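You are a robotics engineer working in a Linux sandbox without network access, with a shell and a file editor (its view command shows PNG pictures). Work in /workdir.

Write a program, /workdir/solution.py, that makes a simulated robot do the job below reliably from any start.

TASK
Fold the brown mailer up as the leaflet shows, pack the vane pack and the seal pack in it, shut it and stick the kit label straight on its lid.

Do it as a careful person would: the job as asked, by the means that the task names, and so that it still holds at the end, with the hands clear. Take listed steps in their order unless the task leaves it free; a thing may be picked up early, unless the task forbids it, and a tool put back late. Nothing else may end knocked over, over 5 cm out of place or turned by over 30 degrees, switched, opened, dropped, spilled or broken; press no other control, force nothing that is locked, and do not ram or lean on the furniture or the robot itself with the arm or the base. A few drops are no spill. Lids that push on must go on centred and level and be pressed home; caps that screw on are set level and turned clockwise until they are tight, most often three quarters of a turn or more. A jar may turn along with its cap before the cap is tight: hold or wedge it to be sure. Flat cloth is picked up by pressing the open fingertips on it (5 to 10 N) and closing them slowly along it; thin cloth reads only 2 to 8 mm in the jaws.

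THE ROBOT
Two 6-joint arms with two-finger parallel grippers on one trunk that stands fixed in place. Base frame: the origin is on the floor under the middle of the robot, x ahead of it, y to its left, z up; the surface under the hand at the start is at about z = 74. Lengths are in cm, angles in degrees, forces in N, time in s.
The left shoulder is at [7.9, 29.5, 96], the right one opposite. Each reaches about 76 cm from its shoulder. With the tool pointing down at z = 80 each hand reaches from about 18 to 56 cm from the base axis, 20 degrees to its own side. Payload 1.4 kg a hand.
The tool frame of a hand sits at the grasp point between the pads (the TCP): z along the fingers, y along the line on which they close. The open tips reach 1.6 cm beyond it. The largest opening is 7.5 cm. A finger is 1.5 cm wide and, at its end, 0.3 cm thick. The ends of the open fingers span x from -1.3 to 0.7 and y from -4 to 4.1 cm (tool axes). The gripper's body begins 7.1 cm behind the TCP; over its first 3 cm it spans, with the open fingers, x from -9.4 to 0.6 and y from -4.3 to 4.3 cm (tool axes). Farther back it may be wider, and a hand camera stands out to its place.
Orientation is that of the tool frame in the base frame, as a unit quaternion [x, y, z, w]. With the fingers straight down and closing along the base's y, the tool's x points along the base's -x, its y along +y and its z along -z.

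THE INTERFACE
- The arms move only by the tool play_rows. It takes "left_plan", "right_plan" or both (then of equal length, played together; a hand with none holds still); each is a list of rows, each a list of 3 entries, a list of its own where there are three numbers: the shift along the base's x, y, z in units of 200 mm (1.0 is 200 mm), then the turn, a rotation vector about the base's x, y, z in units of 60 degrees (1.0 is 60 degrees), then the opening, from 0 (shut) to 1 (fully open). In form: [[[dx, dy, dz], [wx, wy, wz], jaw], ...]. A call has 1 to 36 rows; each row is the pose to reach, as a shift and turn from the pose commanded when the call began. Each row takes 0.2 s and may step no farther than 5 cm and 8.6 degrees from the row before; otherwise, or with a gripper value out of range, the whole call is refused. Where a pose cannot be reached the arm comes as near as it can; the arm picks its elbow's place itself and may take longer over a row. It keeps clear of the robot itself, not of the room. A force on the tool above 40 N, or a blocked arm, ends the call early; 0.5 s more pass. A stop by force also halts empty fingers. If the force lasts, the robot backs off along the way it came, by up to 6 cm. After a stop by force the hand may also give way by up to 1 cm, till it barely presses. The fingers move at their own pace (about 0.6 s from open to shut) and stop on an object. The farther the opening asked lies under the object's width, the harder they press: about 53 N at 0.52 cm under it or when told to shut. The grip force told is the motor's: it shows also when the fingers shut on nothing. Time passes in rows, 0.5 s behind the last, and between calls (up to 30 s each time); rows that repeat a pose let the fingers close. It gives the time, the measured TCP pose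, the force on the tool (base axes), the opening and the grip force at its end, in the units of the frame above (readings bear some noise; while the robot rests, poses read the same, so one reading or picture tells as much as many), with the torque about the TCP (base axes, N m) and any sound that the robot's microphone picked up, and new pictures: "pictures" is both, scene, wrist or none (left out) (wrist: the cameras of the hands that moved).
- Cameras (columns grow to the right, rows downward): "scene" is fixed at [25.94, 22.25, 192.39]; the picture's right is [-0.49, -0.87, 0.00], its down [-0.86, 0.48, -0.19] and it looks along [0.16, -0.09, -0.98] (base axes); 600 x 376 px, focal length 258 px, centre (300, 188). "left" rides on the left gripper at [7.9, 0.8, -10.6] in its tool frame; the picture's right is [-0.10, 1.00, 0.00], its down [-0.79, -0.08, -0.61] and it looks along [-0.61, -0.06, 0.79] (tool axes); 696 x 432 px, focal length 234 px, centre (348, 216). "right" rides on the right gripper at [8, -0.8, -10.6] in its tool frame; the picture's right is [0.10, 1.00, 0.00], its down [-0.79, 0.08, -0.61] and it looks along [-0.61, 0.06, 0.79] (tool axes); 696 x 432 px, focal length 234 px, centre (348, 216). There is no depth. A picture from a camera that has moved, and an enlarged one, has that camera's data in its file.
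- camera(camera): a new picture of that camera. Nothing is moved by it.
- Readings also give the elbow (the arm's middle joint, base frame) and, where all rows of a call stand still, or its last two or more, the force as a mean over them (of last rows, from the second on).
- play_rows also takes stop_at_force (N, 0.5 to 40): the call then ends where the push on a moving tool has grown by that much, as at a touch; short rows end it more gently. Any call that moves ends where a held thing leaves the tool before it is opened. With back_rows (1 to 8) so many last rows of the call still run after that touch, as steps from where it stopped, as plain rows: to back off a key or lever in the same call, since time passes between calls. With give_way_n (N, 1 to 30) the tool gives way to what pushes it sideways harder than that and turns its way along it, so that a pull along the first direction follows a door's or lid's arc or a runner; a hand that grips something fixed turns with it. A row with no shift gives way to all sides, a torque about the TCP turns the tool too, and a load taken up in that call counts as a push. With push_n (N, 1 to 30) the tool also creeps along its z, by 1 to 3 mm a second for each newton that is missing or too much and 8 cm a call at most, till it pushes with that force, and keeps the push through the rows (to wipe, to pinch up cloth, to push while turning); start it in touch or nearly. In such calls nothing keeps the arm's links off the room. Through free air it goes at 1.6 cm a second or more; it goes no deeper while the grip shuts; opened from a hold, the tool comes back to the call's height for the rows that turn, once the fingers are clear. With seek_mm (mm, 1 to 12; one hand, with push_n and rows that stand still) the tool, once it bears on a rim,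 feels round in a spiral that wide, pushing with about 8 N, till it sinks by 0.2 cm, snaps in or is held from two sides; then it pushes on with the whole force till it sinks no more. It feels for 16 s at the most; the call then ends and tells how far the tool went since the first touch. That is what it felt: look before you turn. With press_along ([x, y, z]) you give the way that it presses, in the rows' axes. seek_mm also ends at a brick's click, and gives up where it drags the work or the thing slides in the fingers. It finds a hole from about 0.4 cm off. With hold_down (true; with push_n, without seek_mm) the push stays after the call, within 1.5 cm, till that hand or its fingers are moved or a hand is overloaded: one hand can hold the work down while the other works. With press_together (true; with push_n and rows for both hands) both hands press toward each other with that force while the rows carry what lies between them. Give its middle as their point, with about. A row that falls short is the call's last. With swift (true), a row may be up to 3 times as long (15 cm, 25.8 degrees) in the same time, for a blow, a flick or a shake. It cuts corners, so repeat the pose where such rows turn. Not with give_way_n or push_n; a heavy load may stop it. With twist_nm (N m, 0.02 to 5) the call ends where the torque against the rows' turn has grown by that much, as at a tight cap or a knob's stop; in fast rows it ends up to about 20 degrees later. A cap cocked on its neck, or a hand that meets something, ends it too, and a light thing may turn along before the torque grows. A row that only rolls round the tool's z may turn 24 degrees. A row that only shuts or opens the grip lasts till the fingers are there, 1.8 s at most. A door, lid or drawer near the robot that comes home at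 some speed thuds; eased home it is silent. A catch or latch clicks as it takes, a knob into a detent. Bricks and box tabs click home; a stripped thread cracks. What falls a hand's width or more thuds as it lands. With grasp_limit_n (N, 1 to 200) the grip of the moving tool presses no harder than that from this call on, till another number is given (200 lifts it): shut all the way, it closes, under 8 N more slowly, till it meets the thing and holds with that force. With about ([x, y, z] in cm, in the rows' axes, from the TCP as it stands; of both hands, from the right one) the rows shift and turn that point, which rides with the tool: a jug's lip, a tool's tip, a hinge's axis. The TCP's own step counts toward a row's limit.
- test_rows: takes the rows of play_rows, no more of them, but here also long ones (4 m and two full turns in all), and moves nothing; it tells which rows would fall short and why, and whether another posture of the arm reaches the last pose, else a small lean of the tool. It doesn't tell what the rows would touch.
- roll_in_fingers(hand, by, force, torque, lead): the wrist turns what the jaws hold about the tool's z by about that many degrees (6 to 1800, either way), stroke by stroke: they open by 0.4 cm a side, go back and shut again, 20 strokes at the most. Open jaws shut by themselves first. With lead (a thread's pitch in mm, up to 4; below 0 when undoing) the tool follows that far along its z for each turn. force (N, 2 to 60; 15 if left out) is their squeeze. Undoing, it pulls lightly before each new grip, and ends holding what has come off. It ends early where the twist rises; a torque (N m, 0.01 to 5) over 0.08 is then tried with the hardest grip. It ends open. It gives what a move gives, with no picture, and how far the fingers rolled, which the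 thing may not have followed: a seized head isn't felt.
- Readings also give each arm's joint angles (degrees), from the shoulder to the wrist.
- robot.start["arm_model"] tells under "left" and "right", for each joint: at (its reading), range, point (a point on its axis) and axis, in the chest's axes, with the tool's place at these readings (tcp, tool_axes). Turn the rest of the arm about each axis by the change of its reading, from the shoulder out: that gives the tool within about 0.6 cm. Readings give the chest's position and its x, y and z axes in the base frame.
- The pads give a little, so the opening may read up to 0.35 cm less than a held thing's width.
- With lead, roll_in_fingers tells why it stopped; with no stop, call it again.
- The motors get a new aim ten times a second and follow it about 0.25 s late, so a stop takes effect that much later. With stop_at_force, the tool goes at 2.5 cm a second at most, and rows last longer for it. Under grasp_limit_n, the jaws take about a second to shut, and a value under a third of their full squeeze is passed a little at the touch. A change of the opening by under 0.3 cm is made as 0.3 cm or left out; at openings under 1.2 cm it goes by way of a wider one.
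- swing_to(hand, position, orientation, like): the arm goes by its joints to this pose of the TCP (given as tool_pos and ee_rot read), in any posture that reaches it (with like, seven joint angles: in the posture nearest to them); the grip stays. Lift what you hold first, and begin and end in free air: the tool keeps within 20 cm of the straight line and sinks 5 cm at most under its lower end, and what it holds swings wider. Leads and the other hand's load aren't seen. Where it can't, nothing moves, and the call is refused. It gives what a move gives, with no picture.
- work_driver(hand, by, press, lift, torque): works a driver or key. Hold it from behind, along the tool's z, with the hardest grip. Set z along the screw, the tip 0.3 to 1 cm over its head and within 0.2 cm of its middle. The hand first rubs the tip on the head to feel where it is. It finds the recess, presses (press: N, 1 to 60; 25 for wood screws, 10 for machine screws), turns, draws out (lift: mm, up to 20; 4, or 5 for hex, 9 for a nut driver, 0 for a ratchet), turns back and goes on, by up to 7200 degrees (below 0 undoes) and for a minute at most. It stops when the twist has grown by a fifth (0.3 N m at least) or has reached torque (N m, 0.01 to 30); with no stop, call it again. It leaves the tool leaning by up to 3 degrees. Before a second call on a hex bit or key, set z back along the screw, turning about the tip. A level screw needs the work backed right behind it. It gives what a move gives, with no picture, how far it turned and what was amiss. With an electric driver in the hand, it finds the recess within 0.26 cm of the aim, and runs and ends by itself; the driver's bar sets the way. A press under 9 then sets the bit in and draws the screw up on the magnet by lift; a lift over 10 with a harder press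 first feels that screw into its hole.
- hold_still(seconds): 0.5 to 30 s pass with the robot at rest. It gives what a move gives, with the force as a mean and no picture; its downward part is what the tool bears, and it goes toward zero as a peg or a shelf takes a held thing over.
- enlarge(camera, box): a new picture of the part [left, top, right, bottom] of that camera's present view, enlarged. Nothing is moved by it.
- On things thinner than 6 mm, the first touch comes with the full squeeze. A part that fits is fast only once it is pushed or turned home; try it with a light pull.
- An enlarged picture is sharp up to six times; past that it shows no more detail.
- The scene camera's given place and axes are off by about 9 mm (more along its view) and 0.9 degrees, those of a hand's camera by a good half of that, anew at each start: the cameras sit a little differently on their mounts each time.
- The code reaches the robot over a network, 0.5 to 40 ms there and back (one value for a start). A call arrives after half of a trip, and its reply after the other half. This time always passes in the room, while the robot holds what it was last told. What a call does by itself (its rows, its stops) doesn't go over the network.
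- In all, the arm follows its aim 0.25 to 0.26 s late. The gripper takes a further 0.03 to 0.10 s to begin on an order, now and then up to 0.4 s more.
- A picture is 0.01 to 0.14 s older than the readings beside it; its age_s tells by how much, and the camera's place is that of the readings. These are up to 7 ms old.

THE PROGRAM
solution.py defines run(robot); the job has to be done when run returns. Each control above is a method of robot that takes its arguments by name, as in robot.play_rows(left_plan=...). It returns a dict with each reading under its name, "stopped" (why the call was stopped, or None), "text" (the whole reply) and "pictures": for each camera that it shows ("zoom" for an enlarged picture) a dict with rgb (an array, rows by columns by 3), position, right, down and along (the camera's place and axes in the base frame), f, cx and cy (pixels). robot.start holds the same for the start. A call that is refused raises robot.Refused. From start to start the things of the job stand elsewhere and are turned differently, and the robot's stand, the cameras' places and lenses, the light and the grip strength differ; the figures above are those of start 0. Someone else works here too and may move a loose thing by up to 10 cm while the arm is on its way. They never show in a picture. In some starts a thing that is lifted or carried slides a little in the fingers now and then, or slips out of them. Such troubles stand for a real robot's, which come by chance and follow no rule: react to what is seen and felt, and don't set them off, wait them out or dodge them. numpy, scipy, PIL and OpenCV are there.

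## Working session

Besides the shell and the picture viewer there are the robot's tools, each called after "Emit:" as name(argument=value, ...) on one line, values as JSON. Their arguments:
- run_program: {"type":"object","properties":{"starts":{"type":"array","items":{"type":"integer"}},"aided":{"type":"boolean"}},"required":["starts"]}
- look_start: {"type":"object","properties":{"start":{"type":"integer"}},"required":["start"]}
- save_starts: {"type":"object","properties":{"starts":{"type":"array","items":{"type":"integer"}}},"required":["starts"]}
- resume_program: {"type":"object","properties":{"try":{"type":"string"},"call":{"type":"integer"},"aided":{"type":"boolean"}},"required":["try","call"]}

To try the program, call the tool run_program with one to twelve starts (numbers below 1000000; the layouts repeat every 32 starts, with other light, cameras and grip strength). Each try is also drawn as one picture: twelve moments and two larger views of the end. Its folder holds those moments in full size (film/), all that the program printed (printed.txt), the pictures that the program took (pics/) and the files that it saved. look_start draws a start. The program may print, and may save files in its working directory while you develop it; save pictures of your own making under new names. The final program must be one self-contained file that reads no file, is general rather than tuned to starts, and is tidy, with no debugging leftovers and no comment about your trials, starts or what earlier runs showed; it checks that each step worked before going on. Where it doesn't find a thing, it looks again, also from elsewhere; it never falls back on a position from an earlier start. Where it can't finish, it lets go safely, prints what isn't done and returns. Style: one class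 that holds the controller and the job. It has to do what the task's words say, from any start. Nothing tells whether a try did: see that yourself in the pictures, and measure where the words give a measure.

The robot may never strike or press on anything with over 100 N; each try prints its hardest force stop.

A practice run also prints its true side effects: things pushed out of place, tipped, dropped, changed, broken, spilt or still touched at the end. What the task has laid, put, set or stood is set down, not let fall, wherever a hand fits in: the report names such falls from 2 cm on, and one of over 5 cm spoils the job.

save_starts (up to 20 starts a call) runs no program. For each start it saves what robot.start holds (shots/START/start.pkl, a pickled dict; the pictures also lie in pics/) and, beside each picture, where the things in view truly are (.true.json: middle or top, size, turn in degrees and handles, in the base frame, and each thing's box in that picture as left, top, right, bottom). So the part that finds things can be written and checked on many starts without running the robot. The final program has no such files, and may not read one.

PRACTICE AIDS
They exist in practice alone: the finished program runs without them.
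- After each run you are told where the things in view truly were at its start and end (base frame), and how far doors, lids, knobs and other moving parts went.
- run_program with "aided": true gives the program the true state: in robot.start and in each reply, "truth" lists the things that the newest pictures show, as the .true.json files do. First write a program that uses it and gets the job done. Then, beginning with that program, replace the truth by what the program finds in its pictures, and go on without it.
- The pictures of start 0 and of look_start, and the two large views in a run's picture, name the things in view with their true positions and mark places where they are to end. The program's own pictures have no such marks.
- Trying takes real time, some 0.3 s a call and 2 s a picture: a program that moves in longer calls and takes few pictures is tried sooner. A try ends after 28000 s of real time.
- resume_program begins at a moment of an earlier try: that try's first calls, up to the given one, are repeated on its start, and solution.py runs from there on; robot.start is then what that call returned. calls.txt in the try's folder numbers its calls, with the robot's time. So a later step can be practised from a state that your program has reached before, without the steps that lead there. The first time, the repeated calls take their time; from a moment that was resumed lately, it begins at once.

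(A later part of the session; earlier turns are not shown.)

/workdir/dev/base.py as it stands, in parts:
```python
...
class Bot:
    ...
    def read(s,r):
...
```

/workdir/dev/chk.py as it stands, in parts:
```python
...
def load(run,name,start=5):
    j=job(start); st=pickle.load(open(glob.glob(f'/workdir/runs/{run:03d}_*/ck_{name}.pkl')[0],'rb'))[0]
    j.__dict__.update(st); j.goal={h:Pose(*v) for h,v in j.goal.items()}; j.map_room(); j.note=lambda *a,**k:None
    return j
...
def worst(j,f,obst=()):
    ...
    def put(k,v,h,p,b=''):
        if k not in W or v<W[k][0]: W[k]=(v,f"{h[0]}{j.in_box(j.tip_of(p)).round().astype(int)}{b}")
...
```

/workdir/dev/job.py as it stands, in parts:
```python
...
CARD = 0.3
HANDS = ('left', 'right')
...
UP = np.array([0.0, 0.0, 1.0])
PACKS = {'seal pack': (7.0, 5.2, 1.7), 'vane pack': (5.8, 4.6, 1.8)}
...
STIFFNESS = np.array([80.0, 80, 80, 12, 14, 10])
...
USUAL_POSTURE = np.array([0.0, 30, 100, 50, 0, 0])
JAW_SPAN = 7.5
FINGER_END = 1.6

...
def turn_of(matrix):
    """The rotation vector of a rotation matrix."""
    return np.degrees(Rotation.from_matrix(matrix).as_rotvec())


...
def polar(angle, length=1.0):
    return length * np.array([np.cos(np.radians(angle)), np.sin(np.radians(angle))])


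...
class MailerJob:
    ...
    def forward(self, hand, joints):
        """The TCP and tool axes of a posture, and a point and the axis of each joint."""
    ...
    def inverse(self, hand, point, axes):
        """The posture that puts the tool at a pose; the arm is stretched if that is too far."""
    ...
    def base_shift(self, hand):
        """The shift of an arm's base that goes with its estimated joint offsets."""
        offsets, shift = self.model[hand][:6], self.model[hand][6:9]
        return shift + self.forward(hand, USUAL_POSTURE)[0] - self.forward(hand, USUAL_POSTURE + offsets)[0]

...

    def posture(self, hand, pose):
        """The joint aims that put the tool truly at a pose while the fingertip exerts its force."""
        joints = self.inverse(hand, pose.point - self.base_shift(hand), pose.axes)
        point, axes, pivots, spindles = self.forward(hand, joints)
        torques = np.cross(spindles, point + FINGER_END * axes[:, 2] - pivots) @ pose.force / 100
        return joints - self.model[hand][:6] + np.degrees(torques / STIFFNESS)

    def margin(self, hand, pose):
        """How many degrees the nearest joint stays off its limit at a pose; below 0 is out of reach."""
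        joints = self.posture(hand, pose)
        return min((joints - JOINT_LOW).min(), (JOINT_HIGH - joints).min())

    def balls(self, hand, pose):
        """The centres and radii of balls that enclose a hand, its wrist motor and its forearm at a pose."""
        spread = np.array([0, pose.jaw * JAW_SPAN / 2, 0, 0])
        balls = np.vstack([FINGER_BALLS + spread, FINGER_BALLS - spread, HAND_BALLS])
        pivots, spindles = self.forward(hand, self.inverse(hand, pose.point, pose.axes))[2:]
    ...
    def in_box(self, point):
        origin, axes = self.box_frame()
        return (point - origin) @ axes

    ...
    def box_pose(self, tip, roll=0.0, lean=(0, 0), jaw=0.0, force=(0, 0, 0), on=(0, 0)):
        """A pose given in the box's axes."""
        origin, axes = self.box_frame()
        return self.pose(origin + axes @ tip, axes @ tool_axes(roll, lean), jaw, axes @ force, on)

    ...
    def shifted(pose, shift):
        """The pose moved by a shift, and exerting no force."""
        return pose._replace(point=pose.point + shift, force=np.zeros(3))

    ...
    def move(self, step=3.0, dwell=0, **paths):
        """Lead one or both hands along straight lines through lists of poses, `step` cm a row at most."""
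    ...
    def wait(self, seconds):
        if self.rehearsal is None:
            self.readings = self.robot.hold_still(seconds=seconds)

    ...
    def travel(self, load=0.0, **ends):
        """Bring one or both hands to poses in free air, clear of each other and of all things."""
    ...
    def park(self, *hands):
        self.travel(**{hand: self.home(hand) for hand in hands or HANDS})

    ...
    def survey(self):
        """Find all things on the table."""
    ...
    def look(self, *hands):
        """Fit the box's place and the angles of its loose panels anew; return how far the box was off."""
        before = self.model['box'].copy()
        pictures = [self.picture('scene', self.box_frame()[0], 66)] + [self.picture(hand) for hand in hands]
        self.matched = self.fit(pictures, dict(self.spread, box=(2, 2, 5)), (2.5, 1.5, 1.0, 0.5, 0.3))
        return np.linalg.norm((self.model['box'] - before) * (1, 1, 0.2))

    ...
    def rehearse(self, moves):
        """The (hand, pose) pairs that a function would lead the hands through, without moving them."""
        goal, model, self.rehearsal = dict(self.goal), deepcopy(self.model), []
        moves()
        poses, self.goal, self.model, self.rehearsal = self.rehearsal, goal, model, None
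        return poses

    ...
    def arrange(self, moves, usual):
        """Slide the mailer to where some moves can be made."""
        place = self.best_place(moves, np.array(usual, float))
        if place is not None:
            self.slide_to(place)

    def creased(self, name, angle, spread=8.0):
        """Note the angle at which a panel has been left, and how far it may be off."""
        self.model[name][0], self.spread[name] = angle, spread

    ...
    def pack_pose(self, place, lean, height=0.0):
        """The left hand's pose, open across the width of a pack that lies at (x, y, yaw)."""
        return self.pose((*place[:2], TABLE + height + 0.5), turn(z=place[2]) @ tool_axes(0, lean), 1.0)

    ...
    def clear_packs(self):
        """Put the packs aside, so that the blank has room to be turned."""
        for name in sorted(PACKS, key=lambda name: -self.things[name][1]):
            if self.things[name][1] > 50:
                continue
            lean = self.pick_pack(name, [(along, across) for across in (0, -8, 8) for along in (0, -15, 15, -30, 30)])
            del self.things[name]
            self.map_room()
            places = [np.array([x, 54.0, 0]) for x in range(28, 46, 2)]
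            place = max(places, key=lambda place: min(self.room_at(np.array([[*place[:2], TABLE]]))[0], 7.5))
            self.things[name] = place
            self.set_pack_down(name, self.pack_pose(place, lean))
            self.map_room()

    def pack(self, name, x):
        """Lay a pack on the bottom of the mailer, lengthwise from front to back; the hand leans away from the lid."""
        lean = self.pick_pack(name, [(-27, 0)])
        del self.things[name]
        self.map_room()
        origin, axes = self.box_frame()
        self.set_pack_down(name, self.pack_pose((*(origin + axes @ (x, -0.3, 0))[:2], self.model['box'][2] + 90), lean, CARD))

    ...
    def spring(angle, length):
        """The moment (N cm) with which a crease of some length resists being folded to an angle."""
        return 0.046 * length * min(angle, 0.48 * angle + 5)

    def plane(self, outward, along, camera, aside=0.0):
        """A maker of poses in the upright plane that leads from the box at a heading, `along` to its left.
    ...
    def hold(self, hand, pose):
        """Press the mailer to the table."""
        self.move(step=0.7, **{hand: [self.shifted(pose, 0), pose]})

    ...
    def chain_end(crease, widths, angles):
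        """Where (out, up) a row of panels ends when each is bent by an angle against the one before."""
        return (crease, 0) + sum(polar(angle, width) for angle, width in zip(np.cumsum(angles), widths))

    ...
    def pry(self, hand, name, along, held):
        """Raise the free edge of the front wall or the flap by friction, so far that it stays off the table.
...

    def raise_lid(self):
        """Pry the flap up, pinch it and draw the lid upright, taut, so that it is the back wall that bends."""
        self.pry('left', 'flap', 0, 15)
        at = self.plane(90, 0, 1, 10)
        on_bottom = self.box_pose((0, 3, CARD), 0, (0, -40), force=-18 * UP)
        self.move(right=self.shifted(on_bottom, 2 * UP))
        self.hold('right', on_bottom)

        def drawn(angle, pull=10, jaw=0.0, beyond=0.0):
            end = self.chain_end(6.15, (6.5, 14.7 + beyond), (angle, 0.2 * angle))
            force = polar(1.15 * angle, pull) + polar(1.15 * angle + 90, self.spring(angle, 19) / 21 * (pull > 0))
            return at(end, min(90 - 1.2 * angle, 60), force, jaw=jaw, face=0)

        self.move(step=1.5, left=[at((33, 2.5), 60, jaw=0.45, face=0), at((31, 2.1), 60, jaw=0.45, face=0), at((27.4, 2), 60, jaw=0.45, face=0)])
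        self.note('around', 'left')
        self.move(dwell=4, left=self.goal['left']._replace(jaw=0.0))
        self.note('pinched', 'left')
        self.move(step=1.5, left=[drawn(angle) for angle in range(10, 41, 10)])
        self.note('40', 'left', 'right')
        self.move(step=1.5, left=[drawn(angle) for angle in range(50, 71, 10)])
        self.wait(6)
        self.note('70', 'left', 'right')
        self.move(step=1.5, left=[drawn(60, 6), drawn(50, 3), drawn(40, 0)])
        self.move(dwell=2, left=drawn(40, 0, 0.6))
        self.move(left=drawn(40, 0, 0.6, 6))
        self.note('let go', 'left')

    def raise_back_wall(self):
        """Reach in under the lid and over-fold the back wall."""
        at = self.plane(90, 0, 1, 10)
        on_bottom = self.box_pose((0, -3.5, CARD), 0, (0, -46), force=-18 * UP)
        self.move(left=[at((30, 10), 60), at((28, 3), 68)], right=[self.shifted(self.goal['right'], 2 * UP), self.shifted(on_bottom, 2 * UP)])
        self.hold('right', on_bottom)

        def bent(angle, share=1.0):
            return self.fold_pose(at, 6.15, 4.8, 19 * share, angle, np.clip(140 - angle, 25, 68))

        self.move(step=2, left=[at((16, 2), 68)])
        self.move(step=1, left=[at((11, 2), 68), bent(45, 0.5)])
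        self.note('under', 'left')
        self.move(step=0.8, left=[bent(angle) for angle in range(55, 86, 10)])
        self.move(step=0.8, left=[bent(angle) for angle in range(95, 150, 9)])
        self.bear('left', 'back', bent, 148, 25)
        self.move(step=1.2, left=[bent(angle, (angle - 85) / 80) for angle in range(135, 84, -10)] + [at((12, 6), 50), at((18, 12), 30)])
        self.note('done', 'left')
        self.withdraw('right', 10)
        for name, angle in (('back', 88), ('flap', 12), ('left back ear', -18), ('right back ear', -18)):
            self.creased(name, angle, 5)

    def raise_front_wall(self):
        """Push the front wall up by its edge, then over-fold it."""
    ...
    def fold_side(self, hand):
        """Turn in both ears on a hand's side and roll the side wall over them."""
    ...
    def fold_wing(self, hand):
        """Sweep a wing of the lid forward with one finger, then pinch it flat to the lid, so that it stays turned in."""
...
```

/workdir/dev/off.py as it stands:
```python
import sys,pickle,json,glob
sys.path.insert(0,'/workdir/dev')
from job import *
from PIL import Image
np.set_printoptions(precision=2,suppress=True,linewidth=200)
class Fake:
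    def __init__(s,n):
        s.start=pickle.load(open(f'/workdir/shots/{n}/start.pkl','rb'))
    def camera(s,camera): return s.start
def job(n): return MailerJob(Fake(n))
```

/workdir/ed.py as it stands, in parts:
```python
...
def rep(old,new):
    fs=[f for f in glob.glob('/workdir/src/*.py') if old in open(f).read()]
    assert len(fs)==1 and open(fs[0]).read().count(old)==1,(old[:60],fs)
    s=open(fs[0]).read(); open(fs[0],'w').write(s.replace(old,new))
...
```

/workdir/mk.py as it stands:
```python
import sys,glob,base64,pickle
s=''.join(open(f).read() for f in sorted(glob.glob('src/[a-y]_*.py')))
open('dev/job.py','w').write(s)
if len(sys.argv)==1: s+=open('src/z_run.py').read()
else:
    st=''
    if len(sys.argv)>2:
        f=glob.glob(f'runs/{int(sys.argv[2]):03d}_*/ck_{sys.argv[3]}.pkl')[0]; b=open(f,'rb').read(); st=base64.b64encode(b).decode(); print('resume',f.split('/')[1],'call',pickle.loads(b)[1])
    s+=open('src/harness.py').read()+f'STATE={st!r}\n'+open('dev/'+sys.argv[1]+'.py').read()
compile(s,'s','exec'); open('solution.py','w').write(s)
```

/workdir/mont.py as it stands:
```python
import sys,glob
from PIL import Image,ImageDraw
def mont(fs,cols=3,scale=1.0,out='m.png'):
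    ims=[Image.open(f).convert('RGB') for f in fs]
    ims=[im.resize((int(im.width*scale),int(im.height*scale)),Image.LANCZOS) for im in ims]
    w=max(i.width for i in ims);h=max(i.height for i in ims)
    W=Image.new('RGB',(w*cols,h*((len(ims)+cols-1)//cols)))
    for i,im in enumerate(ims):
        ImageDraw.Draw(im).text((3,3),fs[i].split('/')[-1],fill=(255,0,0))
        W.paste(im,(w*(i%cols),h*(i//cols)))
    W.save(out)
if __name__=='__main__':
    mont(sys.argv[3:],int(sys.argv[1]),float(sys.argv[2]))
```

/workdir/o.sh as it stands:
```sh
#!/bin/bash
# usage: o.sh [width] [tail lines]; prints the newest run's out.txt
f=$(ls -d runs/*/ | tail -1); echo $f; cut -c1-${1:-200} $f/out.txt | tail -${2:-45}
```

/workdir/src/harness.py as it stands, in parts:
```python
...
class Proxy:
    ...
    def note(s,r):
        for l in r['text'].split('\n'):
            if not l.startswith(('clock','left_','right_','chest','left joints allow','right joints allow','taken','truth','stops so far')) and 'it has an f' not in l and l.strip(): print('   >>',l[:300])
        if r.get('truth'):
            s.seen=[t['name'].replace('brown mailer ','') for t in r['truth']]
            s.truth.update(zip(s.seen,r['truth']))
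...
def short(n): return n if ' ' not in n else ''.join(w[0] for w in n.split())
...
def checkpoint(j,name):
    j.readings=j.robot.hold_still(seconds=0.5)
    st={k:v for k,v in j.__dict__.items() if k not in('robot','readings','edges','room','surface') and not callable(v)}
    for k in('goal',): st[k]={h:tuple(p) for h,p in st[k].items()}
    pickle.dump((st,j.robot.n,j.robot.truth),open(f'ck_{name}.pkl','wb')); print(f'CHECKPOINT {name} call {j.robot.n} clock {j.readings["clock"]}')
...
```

View /workdir/m.png

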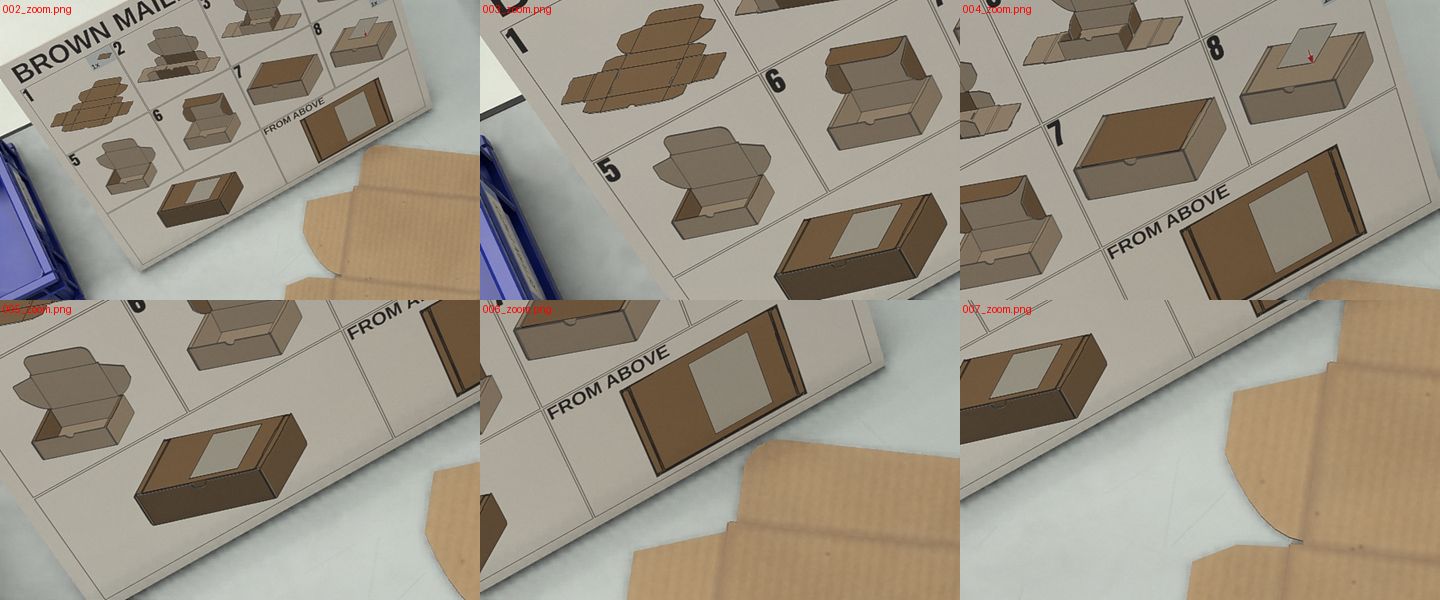

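```bash
cd /workdir && cat > /tmp/e.py <<'E'
import sys; sys.path.insert(0,'/workdir')
from ed import *
put('''    def raise_lid(self):
        """Pry the flap up, pinch it and crease it; then draw the lid up, taut, so that it is the back wall that bends."""
        self.pry('left', 'flap', 0, 15)
        at = self.plane(90, 0, 1, 10)
        on_lid, on_bottom = (self.box_pose((0, y, CARD), 0, (0, -43), force=-18 * UP) for y in (15.4, 3))

        def bent(angle):
            return at((24.6, 0.3) + polar(angle, 3), min(90 - angle, 60), face=0)

        def drawn(angle, pull=10, jaw=0.0, beyond=0.0):
            end = self.chain_end(6.15, (6.5, 14.7 + beyond), (angle, 0.2 * angle))
            force = polar(1.15 * angle, pull) + polar(1.15 * angle + 90, self.spring(angle, 19) / 21 * (pull > 0))
            return at(end, min(90 - 1.2 * angle, 60), force, jaw=jaw, face=0)

        self.hold('right', on_lid)
        self.move(step=1.5, left=[at(place, 60, jaw=0.45, face=0) for place in ((33, 2.5), (31, 2.1), (27.4, 2))])
        self.move(dwell=4, left=self.goal['left']._replace(jaw=0.0))
        self.note('pinched', 'left')
        self.move(step=1, left=[bent(angle) for angle in range(40, 111, 10)])
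        self.wait(8)
        self.note('110', 'left', 'right')
        self.move(step=1.5, left=[bent(angle) for angle in range(100, 29, -10)])
        self.note('30', 'left', 'right')
        self.move(right=[self.shifted(on_lid, 2 * UP), self.shifted(on_bottom, 2 * UP)])
        self.hold('right', on_bottom)
        self.move(step=1.5, left=[drawn(angle) for angle in range(10, 71, 10)])
        self.wait(6)
        self.note('70', 'left', 'right')
        self.move(step=1.5, left=[drawn(60, 6), drawn(50, 3), drawn(40, 0)])
        self.move(dwell=2, left=drawn(40, 0, 0.6))
        self.move(left=drawn(40, 0, 0.6, 6))
        self.note('let go', 'left')

    def set_pack_down(self, name, pose, over):
        """Carry the gripped pack to some height over a pose, set it straight down and let go."""
        pose = pose._replace(jaw=0.0)
        self.move(step=2, left=self.shifted(self.goal['left'], 4 * UP))
        self.travel(4.0, left=self.shifted(pose, over * UP))
        self.move(step=1.5, left=self.shifted(pose, 2 * UP))
        self.move(step=0.6, left=self.shifted(pose, -0.1 * UP))
        loose = pose._replace(jaw=(PACKS[name][1] + 1.2) / JAW_SPAN)
        self.move(dwell=3, left=loose)
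        self.move(step=2, left=self.shifted(loose, (over + 2) * UP))
''')
rep("self.set_pack_down(name, self.pack_pose(place, lean))","self.set_pack_down(name, self.pack_pose(place, lean), 4)")
rep("self.model['box'][2] + 90), lean, CARD))","self.model['box'][2] + 90), lean, CARD), 9)")
rep("(('back', 88), ('flap', 12), ('left back ear', -18), ('right back ear', -18)):\n            self.creased(name, angle, 5)",
    "(('back', 88), ('lid', 0), ('left back ear', -18), ('right back ear', -18)):\n            self.creased(name, angle, 5)\n        self.creased('flap', 20, 20)")
E
python /tmp/e.py; cat dev/x10.py dev/x11.py dev/x12.py| head -70; cat > /tmp/d.py <<'E'
import sys; sys.path.insert(0,'/workdir/dev')
from chk import *
j=load(35,'C'); j.spread={}; print(j.model['box'])
print(worst(j,j.raise_lid)); print(worst(j,j.raise_back_wall))
E
python mk.py x19 && python /tmp/d.py
```

```text
def experiment(j):
    def n(t):
        j.robot.camera(camera='right'); T=j.robot.truth; r=j.true_pose('right',*j.read_pose('right'))
        print(t,T['brown mailer']['centre'][:2],T['brown mailer']['yaw'],T['back wall']['now'],'back wall' in j.robot.seen,j.in_box(j.fingertip('right')),turn_of(r[1]@hold.axes.T).round(1),j.readings['right_contact_force'])
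    hold = j.box_pose((4.7, 1, CARD), 180, (40, -17), force=(0, -4, -16))
    j.travel(right=j.shifted(hold,2*UP)); n('over'); j.move(step=.7,right=hold._replace(force=np.zeros(3))); n('touch')
    for s in (.3,.6,.8,1,1,.8,.6,.3,0):
        j.move(step=1,right=hold._replace(force=hold.force*s)); n(s)
    j.move(step=1,right=j.shifted(hold,2*UP)); n('up')
    j.hold(right=hold); n('hold')
    j.move(step=1,right=[hold._replace(force=np.zeros(3))]); n('release')
    j.move(step=1,right=j.shifted(hold,2*UP)); n('up')
    j.hold(right=hold); n('hold')
    j.move(step=1,right=[hold._replace(force=np.zeros(3)),j.shifted(hold,2*UP)]); n('release+up')
import itertools
def experiment(j):
    T=j.robot.truth; j.robot.camera(camera='scene')
    def tb(): return np.array([*T['brown mailer']['centre'][:2],T['brown mailer']['yaw']])
    t0=tb(); m0=j.model['box'].copy(); print(t0,m0)
    for hand,name,out,along,cam,edge,width,length,hy,ly in (('right','front wall',-90,-2.6,-1,12.65,6.5,19,4,40),('left','tuck flap',90,0,1,30.4,5.8,16.4,14.5,-40)):
        o=OTHER[hand]; j.model['box']=m0+tb()-t0
        hold = j.box_pose((along, hy, 0.6), 0, (0, ly), force=(0, 0, -18)); way=j.box_frame()[1]@(*polar(out),0)
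        at=j.plane(out,along,cam,8)
        j.travel(**{hand:at((edge+1, 2), -3), o:j.shifted(hold, 2 * UP)}); j.hold(**{o:hold})
        H=lambda push: hold._replace(force=hold.force+0.6*push*way)
        for rad,tilt in ((9.5,-3),(9.5,-8),(12,-3),(12,-8),(14,-5),(12,2)):
            j.model['box']=m0+tb()-t0; at=j.plane(out,along,cam,8); z=0.2; down=3.5
            def bent(angle, press, off=0.0):
                return at((edge - width + off, z) + polar(angle, width), tilt - 0.4 * angle, polar(angle + 90, j.spring(angle, length) / width) - polar(angle, press))
            try:
                P=np.r_[np.arange(0.5,6,.5),np.linspace(6,rad,6)]
                j.move(step=0.5, **{hand:[at((edge+.8,1.5),tilt),at((edge + 0.8, z), tilt, (0, -2.5))] + [at((edge + 0.8 * max(1 - push / 4, 0), z), tilt, (-push, -np.interp(push,(4,rad),(2.5,down)))) for push in P],o:[hold,hold]+[H(p) for p in P]})
                a=j.in_box(j.fingertip(hand))
                j.move(step=.6,**{hand:[bent(a,rad) for a in np.arange(0,18.1,3)]})
            except RuntimeError: pass
            b=j.in_box(j.fingertip(hand)); j.robot.camera(camera=hand); wl=T[name]['now']
            j.move(step=1,**{hand:[bent(8,3),bent(8,0,1.5)],o:hold})
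            print((rad,tilt),a,b,name,wl,tb())
        j.move(**{o:[hold._replace(force=np.zeros(3)),j.shifted(hold,3*UP)]})
def experiment(j):
    j.pry('right','front',-2.6,13.5); j.note('front')
    j.raise_lid(); j.note('lid'); j.raise_back_wall(); j.note('back')
    j.park(); j.look(); print(j.model['box'],j.model['back']); checkpoint(j,'back')
[36.35 -0.12 -0.59]
margin 29.9 l[ 0 26  8] | room 2.8 l[ 0 33  2]motor | table 3.4 l[ 0 27  2]body | gap 9.1 l[ 0 24  3]motor/motor
margin 19.7 l[ 0 16  2] | room 2.3 l[ 0 28  3]motor | table 1.9 l[ 0 16  2]body | gap 11.5 l[0 3 4]f1/f2
```

```bash
cd /workdir && cat > dev/stages.py <<'E'
def stages(j):
    A=(41,0,-90)
    def sur(): j.survey(); j.clear_packs()
    def back():
        j.pry('right','front',-2.6,13.5); j.raise_lid(); j.raise_back_wall(); j.park(); j.look()
    def front(): j.raise_front_wall(); j.park(); j.look()
    def side(h):
        def f(): j.arrange(lambda:j.fold_side(h),A); j.fold_side(h); j.park(); j.look()
        return f
    def packs():
        for n,x in (('vane pack',3.6),('seal pack',-3)):
            j.pack(n,x); j.park('left'); j.look(); t=j.robot.truth[n]; print(n,j.in_box(np.array(t['centre'])),t['yaw'],t.get('tilt'))
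    def wings():
        for h in HANDS:
            j.arrange(lambda:j.fold_wing(h),A); j.fold_wing(h); j.look()
        j.park(); j.look()
    return dict(survey=sur,C=lambda:j.arrange(lambda:(j.raise_lid(),j.raise_back_wall()),(37,0,0)),back=back,
        A=lambda:j.arrange(j.raise_front_wall,A),front=front,left=side('left'),right=side('right'),packed=packs,wings=wings)
def chain(j,last):
    S=stages(j); N=list(S)
    for n in N[N.index(j.stage)+1 if hasattr(j,'stage') else 0:N.index(last)+1]:
        S[n](); j.stage=n; j.note('== '+n); print('model',j.model['box'],{short(k):round(float(j.model[k][0])) for k,v in j.spread.items() if v>1}); checkpoint(j,n)
E
python - <<'E'
s=open('/workdir/mk.py').read()
s=s.replace("open('src/harness.py').read()+","open('src/harness.py').read()+open('dev/stages.py').read()+")
open('/workdir/mk.py','w').write(s)
E
echo "def experiment(j): chain(j,'packed')" > dev/x20.py; python mk.py x20
```

```text
(no output)
```

Emit:
run_program(starts=[5], aided=true)

```text
start 5: the program ran to its end; ended at 204 s after 141 calls; force stops 0; side effects: none; picture: runs/085_start5/film.png
truly, at the start (base frame, cm): brown mailer middle [38.9, -1.4, 74.1], turned -93.0 degrees; vane pack middle [37.3, 35.7, 74.9], turned -81.0 degrees; brown mailer inside top [39.3, -1.4, 74.3], turned -93.0 degrees; seal pack middle [53.7, 22.4, 74.8], turned 74.0 degrees; kit label middle [55.7, -31.2, 81.5], turned -119.0 degrees; brown mailer right front ear middle [29.1, -13.2, 74.1], turned to -0.0 degrees (shut 90.0, open 0.0); brown mailer right outer wall middle [38.3, -14.4, 74.1], turned to 0.0 degrees (shut 90.0, open 0.0); brown mailer right wall top middle [38.2, -18.0, 74.1], turned to 0.0 degrees (shut 90.0, open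 0.0); brown mailer front wall middle [29.6, -0.9, 74.1], turned to 0.0 degrees (shut 90.0, open 0.0); brown mailer right inner wall middle [38.0, -21.5, 74.1], turned to 0.0 degrees (shut 90.0, open 0.0); brown mailer right back ear middle [47.6, -14.0, 74.1], turned to 0.0 degrees (shut 90.0, open 0.0); brown mailer back wall middle [48.3, -1.8, 74.1], turned to -0.0 degrees (shut 90.0, open 0.0); brown mailer left front ear middle [30.2, 11.3, 74.1], turned to -0.0 degrees (shut 90.0, open 0.0); brown mailer left outer wall middle [39.5, 11.7, 74.1], turned to 0.0 degrees (shut 90.0, open 0.0); brown mailer right lid wing middle [57.1, -13.3, 74.1], turned to 0.0 degrees (shut 90.0, open 0.0); brown mailer lid middle [57.5, -2.2, 74.1], turned to -0.0 degrees (shut 90.0, open 0.0)
truly, at the end (base frame, cm): brown mailer middle [36.3, -0.5, 74.2], turned -4.0 degrees; vane pack middle [28.6, 54.2, 74.9], turned -180.0 degrees; brown mailer inside top [36.4, -0.1, 74.3], turned -4.0 degrees; seal pack middle [40.5, 54.1, 74.8], turned 1.0 degrees; kit label middle [55.7, -31.2, 81.5], turned -119.0 degrees; brown mailer lid middle [37.7, 18.1, 74.1], turned to 0.0 degrees (shut 90.0, open 0.0); brown mailer back wall middle [37.0, 8.9, 74.2], turned to -0.0 degrees (shut 90.0, open 0.0); brown mailer tuck flap middle [38.3, 26.9, 74.8], turned to 13.6 degrees (shut 90.0, open 0.0); brown mailer right lid wing middle [48.8, 17.4, 74.2], turned to 0.1 degrees (shut 90.0, open 0.0); brown mailer left lid wing middle [26.6, 19.0, 74.2], turned to 0.1 degrees (shut 90.0, open 0.0); brown mailer right back ear middle [49.2, 7.8, 74.2], turned to 0.1 degrees (shut 90.0, open 0.0); brown mailer left back ear middle [24.8, 9.6, 74.2], turned to 0.1 degrees (shut 90.0, open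 0.0); brown mailer right outer wall middle [49.4, -1.5, 74.2], turned to -0.0 degrees (shut 90.0, open 0.0); brown mailer left outer wall middle [23.3, 0.5, 74.2], turned to -0.0 degrees (shut 90.0, open 0.0); brown mailer right wall top middle [53.0, -1.7, 74.2], turned to 0.4 degrees (shut 90.0, open 0.0); brown mailer left wall top middle [19.7, 0.7, 74.2], turned to 0.3 degrees (shut 90.0, open 0.0)
truly, parts that move: brown mailer right front ear turns from 90 (shut) to 0 (open) degrees: -0 at the start, -0 to 0.3 on the way, 0 at the end; brown mailer right outer wall turns from 90 (shut) to 0 (open) degrees: 0 at the start, -0.1 to 0 on the way, -0 at the end; brown mailer right wall top turns from 90 (shut) to 0 (open) degrees: 0 at the start, 0 to 0.5 on the way, 0.4 at the end; brown mailer front wall turns from 90 (shut) to 0 (open) degrees: 0 at the start, 0 to 52.6 on the way, 26.4 at the end; brown mailer right inner wall turns from 90 (shut) to 0 (open) degrees: 0 at the start, 0 to 0 on the way, -0 at the end; brown mailer right back ear turns from 90 (shut) to 0 (open) degrees: 0 at the start, 0 to 0.1 on the way, 0.1 at the end; brown mailer back wall turns from 90 (shut) to 0 (open) degrees: -0 at the start, -0 to -0 on the way, -0 at the end; brown mailer left front ear turns from 90 (shut) to 0 (open) degrees: -0 at the start, -0 to 0.1 on the way, 0.1 at the end
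```

```bash
cd /workdir; ./o.sh 230 120
```

```text
runs/085_start5/
87 #69 == survey  box [38.9, -1.4] -93.0 tilt 0
model [ 38.66  -1.36 -92.36] {}
CHECKPOINT survey call 70 clock 88.5
place [37.  0.  0.] 2.257713990234609
142 #107 == C  box [36.3, -0.6] -4.0 tilt 0
model [36.03 -0.6  -3.92] {'flap': -18, 'back': 0, 'lid': 0, 'lbe': 1, 'rbe': -1}
CHECKPOINT C call 108 clock 143.7
154 #113 caught  box [36.3, -0.6] -4.0 tilt 0 r [ -2.57 -12.34   0.2 ] want [ -2.6  -12.95   0.23] F [ -0.45 -11.06  -0.7 ] w 0.0
159 #116 pried front=6 box [36.3, -0.6] -4.0 tilt 0 r [-1.08 -6.3   5.03] want [ -2.6  -11.04   4.86] F [-0.84 -0.96  0.4 ] w 0.0
174 #127 caught front=6 box [36.3, -0.6] -4.0 tilt 0 r [ -2.92 -12.5    0.15] want [ -2.6  -12.95   0.23] F [ 0.58 -8.48 -0.3 ] w 0.0
179 #130 pried front=53 box [36.3, -0.6] -4.0 tilt 0 r [ -2.9  -10.27   4.7 ] want [ -2.6  -11.04   4.86] F [-1.08 -6.19  1.7 ] w 0.0
196 #137 caught front=26? box [36.3, -0.5] -4.0 tilt 0 l [-0.38 30.31  0.02] want [ 0.   30.7   0.23] F [0.6  8.86 0.9 ] w 0.0
201 #140 pried front=26? flap=14 box [36.3, -0.5] -4.0 tilt 0 l [-0.1  25.88  3.88] want [ 0.   28.99  4.36] F [-0.19 -0.11 -1.  ] w 0.0
   >> stopped in row 11 (right hand): the arm was blocked; the commanded pose is now the measured one
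EXC RuntimeError('a move was cut short (stopped in row 11 (right hand): the arm was blocked; the commanded pose is now the measured one)') [('experiment', 1472), ('chain', 1470), ('back', 1453), ('raise_lid', 1148), ('pry', 1133),
real 235 cpu 18
```

```bash
cd /workdir && tail -8 runs/085_start5/calls.txt | cut -c1-400; grep -l "was blocked" runs/*/out.txt runs/*/printed.txt 2>/dev/null | head -20; ls runs/085_start5/pics | tail -8; python mont.py 2 0.9 $(ls runs/085_start5/pics/*_{left,right}.png | sort | tail -3) $(ls runs/085_start5/film/* | tail -1)
```

```text
134 189.1 s play_rows
135 190.1 s hold_still
136 191.0 s play_rows
137 195.8 s play_rows
138 198.3 s play_rows
139 200.8 s hold_still
140 200.8 s camera
141 204.1 s play_rows
runs/029_start12/out.txt
runs/045_start5/out.txt
runs/048_start5/out.txt
runs/057_start5/out.txt
runs/058_start5/out.txt
runs/060_start5/out.txt
runs/061_start5/out.txt
runs/085_start5/out.txt
141_zoom.json
141_zoom.png
143_right.json
143_right.png
152_right.json
152_right.png
164_left.json
164_left.png
```

View /workdir/m.png

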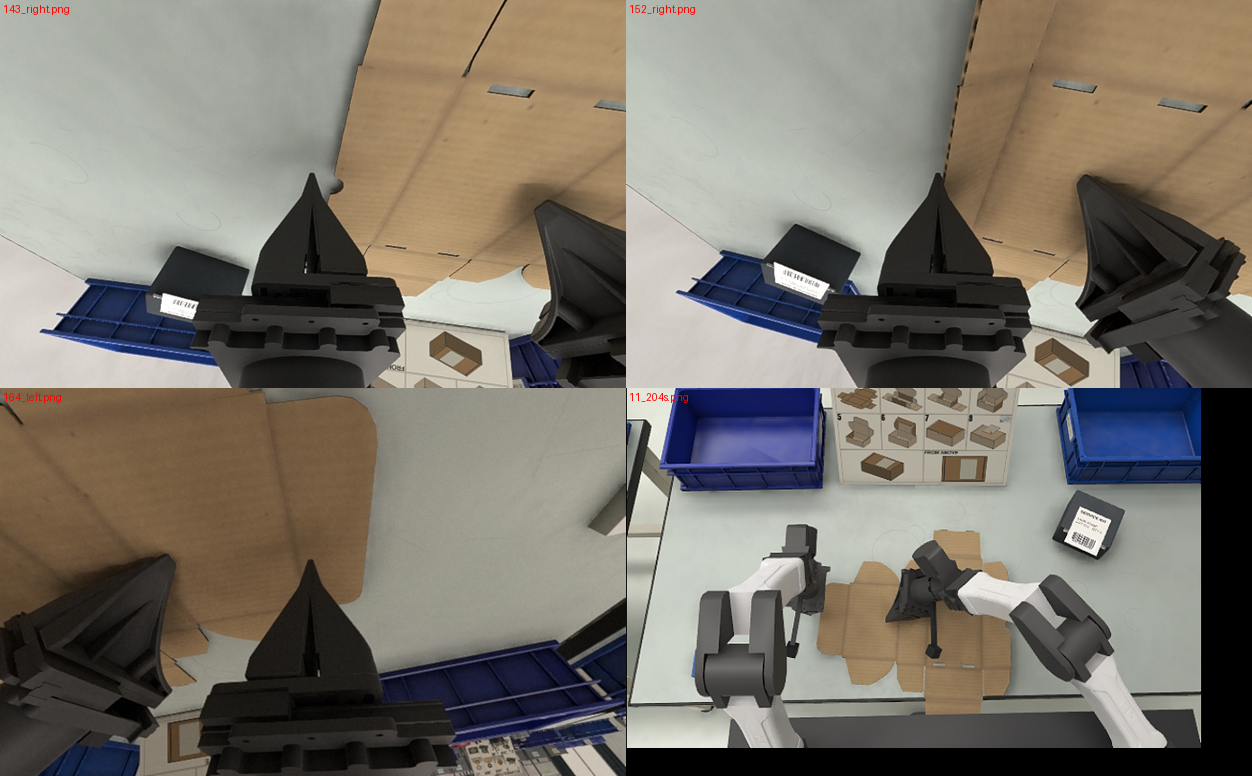

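```bash
cd /workdir && for r in 029_start12 045_start5 048_start5 057_start5 058_start5 060_start5 061_start5; do grep -B1 -A1 "was blocked" runs/$r/out.txt | cut -c1-220 | head -3; echo; done; cat > /tmp/d.py <<'E'
import sys; sys.path.insert(0,'/workdir/dev')
from chk import *
j=load(85,'C'); print(j.model['box'])
def off(h,p):
    a=j.forward(h,j.posture(h,p)); b=j.forward(h,j.posture(h,p._replace(force=np.zeros(3))))
    return (a[0]-b[0]),np.linalg.norm(a[0]-b[0]),np.linalg.norm(turn_of(a[1]@b[1].T)), j.posture(h,p)-j.posture(h,p._replace(force=np.zeros(3)))
for f in (lambda:j.pry('right','front',-2.6,13.5),j.raise_lid,j.raise_back_wall):
    for h in HANDS:
        L=[(off(hh,p),p) for hh,p in j.rehearse(f) if hh==h]
        o,p=max(L,key=lambda t:t[0][1]); print(h,o,p.force)
E
python /tmp/d.py
```

```text
slide [42.17 10.22 90.35] -> [40.   5.  42.5]
   >> stopped in row 18 (right hand): the arm was blocked (hand on something outside); the commanded pose is now the measured one
.py", line 788, in slide_to

place [ 43.   0. -90.] 2.5729794387739755
   >> stopped in row 8 (left hand): the arm was blocked (hand on something outside); the commanded pose is now the measured one
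EXC RuntimeError('a move was cut short (stopped in row 8 (left hand): the arm was blocked (hand on something outside); the commanded pose is now the measured one)') [('experiment', 1206), ('arrange', 914), ('slide_to', 8

(25, -3, 4, 11) [ -3.55 -14.38   0.34] | 0.0 [-1.08 -4.93  3.02] | 0.0 [-0.71 -5.68  3.35] | 0.0 [-1.04 -5.62  3.46] [42.7, -0.4] -91.0
   >> stopped in row 4 (right hand): the arm was blocked (hand on something outside); the commanded pose is now the measured one
EXC RuntimeError('a move was cut short (stopped in row 4 (right hand): the arm was blocked (hand on something outside); the commanded pose is now the measured one)') [('experiment', 1249), ('move', 290), ('pl', 1238), ('

   >> stopped in row 7 (right hand): the arm was blocked (hand on something outside); the commanded pose is now the measured one
EXC RuntimeError('a move was cut short (stopped in row 7 (right hand): the arm was blocked (hand on something outside); the commanded pose is now the measured one)') [('experiment', 1242), ('hold', 1042), ('move', 289), 
real 7 cpu 1

   >> stopped in row 5 (right hand): the arm was blocked (hand on something outside); the commanded pose is now the measured one
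(4.7, 3) (40, -17) slow 0.9 stopped in row 5 (right hand): the arm err cm 13.2 deg 25.2 [ 0.79  5.65  3.35 15.28  1.74  1.77] [0.2, -0.1, -1.1]
--

302 #180 over back=87 flap=13? lbe=-16 rbe=-16 box [42.3, -0.6] -90.0 tilt 0
   >> stopped in row 7 (right hand): the arm was blocked (hand on something outside); the commanded pose is now the measured one
EXC RuntimeError('a move was cut short (stopped in row 7 (right hand): the arm was blocked (hand on something outside); the commanded pose is now the measured one)') [('experiment', 1251), ('hold', 1042), ('move', 289), 

view ease 0.9 spin 225
   >> stopped in row 7 (right hand): the arm was blocked (hand on something outside); the commanded pose is now the measured one
blocked (4.7, 3) (33, -17) 1.2

[36.03 -0.6  -3.92]
left (array([-2.42,  3.83, -5.32]), np.float64(6.989405871358557), np.float64(12.619636880857273), array([ 0.  ,  4.42,  2.21,  3.61, -8.95,  3.09])) [  0.   0. -18.]
right (array([2.8 , 6.18, 1.29]), np.float64(6.904499501368821), np.float64(14.384092247522435), array([ 2.26, -1.  , -2.16, -8.79, -7.33,  3.02])) [ 0.82 11.98 -0.38]
left (array([-1.  , -4.26, -0.54]), np.float64(4.410092398518352), np.float64(9.83986812603507), array([-2.55,  0.73,  0.47,  0.2 ,  9.15, -3.08])) [ -0.82 -11.97  -3.5 ]
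right (array([-4.93, -6.82, -9.05]), np.float64(12.359256478782802), np.float64(19.32828585478979), array([ 0.  ,  6.67,  3.78,  8.61,  7.21, -3.09])) [  0.   0. -18.]
left (array([-2.26,  1.14, -2.96]), np.float64(3.8932848643599844), np.float64(5.700357238344546), array([-1.02,  3.18,  1.49,  0.93, -1.19,  0.33])) [ -0.33  -4.78 -13.38]
right (array([-3.39, -3.44, -5.27]), np.float64(7.1489391634457204), np.float64(12.89661025140234), array([ 0.  ,  4.61,  2.26,  3.63,  9.34, -3.26])) [  0.   0. -18.]
```

```bash
cd /workdir && cat > /tmp/e.py <<'E'
import sys; sys.path.insert(0,'/workdir')
from ed import *
put('''    def posture(self, hand, pose):
        """The joint aims that put the tool truly at a pose while the fingertip exerts its force."""
        joints = self.inverse(hand, pose.point - self.base_shift(hand), pose.axes)
        point, axes, pivots, spindles = self.forward(hand, joints)
        levers = np.cross(spindles, point + FINGER_END * axes[:, 2] - pivots)
        give = levers @ pose.force / 100 / STIFFNESS
        return joints - self.model[hand][:6] + np.degrees(give) / max(np.linalg.norm(give @ levers) / LONGEST_LEAD, 1)

    def rehearse(self, moves):
        """The (hand, pose) pairs that a function would lead the hands through, without moving them."""
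        state, self.rehearsal = deepcopy((self.goal, self.model, self.spread)), []
        moves()
        poses, self.rehearsal = self.rehearsal, None
        self.goal, self.model, self.spread = state
        return poses
''')
rep("JAW_SPAN = 7.5\n","LONGEST_LEAD = 10.5\nJAW_SPAN = 7.5\n")
E
python /tmp/e.py; echo "def experiment(j):
    j.spread={}; j.model['flap'][0]=0; chain(j,'packed')" > dev/x20.py; python mk.py x20 85 C
```

```text
resume 085_start5 call 108
```

Emit:
resume_program(try="085_start5", call=108, aided=true)

```text
start 5: the program ran to its end; ended at 649 s after 240 calls; force stops 0; side effects: sk box front is still touched; sk box left inner is still touched; picture: runs/086_start5/film.png
truly, at the start (base frame, cm): brown mailer middle [38.9, -1.4, 74.1], turned -93.0 degrees; vane pack middle [37.3, 35.7, 74.9], turned -81.0 degrees; brown mailer inside top [39.3, -1.4, 74.3], turned -93.0 degrees; seal pack middle [53.7, 22.4, 74.8], turned 74.0 degrees; kit label middle [55.7, -31.2, 81.5], turned -119.0 degrees; brown mailer right front ear middle [29.1, -13.2, 74.1], turned to -0.0 degrees (shut 90.0, open 0.0); brown mailer right outer wall middle [38.3, -14.4, 74.1], turned to 0.0 degrees (shut 90.0, open 0.0); brown mailer right wall top middle [38.2, -18.0, 74.1], turned to 0.0 degrees (shut 90.0, open 0.0); brown mailer front wall middle [29.6, -0.9, 74.1], turned to 0.0 degrees (shut 90.0, open 0.0); brown mailer right inner wall middle [38.0, -21.5, 74.1], turned to 0.0 degrees (shut 90.0, open 0.0); brown mailer right back ear middle [47.6, -14.0, 74.1], turned to 0.0 degrees (shut 90.0, open 0.0); brown mailer back wall middle [48.3, -1.8, 74.1], turned to -0.0 degrees (shut 90.0, open 0.0); brown mailer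 left front ear middle [30.2, 11.3, 74.1], turned to -0.0 degrees (shut 90.0, open 0.0); brown mailer left outer wall middle [39.5, 11.7, 74.1], turned to 0.0 degrees (shut 90.0, open 0.0); brown mailer right lid wing middle [57.1, -13.3, 74.1], turned to 0.0 degrees (shut 90.0, open 0.0); brown mailer lid middle [57.5, -2.2, 74.1], turned to -0.0 degrees (shut 90.0, open 0.0)
truly, at the end (base frame, cm): brown mailer middle [45.4, 11.4, 74.2], turned -72.0 degrees; vane pack middle [28.6, 54.2, 74.9], turned -180.0 degrees; brown mailer inside top [45.8, 11.5, 74.3], turned -72.0 degrees; seal pack middle [40.5, 54.1, 74.8], turned 1.0 degrees; kit label middle [55.7, -31.2, 81.5], turned -119.0 degrees; brown mailer left front ear middle [39.0, 18.4, 77.5], turned to 109.0 degrees (shut 90.0, open 0.0); brown mailer left inner wall middle [42.9, 19.1, 80.6], turned to 72.9 degrees (shut 90.0, open 0.0); brown mailer front wall middle [39.2, 9.4, 77.4], turned to 84.1 degrees (shut 90.0, open 0.0); brown mailer left wall top middle [41.8, 22.3, 80.7], turned to 40.1 degrees (shut 90.0, open 0.0); brown mailer left outer wall middle [42.1, 21.6, 77.3], turned to 74.4 degrees (shut 90.0, open 0.0); brown mailer right front ear middle [40.1, -1.4, 77.0], turned to -67.6 degrees (shut 90.0, open 0.0); brown mailer right inner wall middle [51.7, -7.8, 74.2], turned to -0.1 degrees (shut 90.0, open 0.0); brown mailer right wall top middle [50.6, -4.5, 74.2], turned to 0.2 degrees (shut 90.0, open 0.0); brown mailer back wall middle [51.5, 13.4, 77.4], turned to 85.1 degrees (shut 90.0, open 0.0); brown mailer left lid wing middle [48.8, 24.2, 86.7], turned to 0.1 degrees (shut 90.0, open 0.0); brown mailer right outer wall middle [49.5, -1.1, 74.2], turned to 0.0 degrees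 (shut 90.0, open 0.0)
truly, parts that move: brown mailer right front ear turns from 90 (shut) to 0 (open) degrees: -0 at the start, -121.9 to 42.7 on the way, -67.6 at the end; brown mailer right outer wall turns from 90 (shut) to 0 (open) degrees: 0 at the start, -0.1 to 0.8 on the way, 0 at the end; brown mailer right wall top turns from 90 (shut) to 0 (open) degrees: 0 at the start, 0 to 0.5 on the way, 0.2 at the end; brown mailer front wall turns from 90 (shut) to 0 (open) degrees: 0 at the start, 0 to 153.1 on the way, 84.1 at the end; brown mailer right inner wall turns from 90 (shut) to 0 (open) degrees: 0 at the start, -0.1 to 0 on the way, -0.1 at the end; brown mailer right back ear turns from 90 (shut) to 0 (open) degrees: 0 at the start, -39.3 to 0.1 on the way, -19.7 at the end; brown mailer back wall turns from 90 (shut) to 0 (open) degrees: -0 at the start, -0 to 149.6 on the way, 85.1 at the end; brown mailer left front ear turns from 90 (shut) to 0 (open) degrees: -0 at the start, -52.5 to 172 on the way, 109 at the end
```

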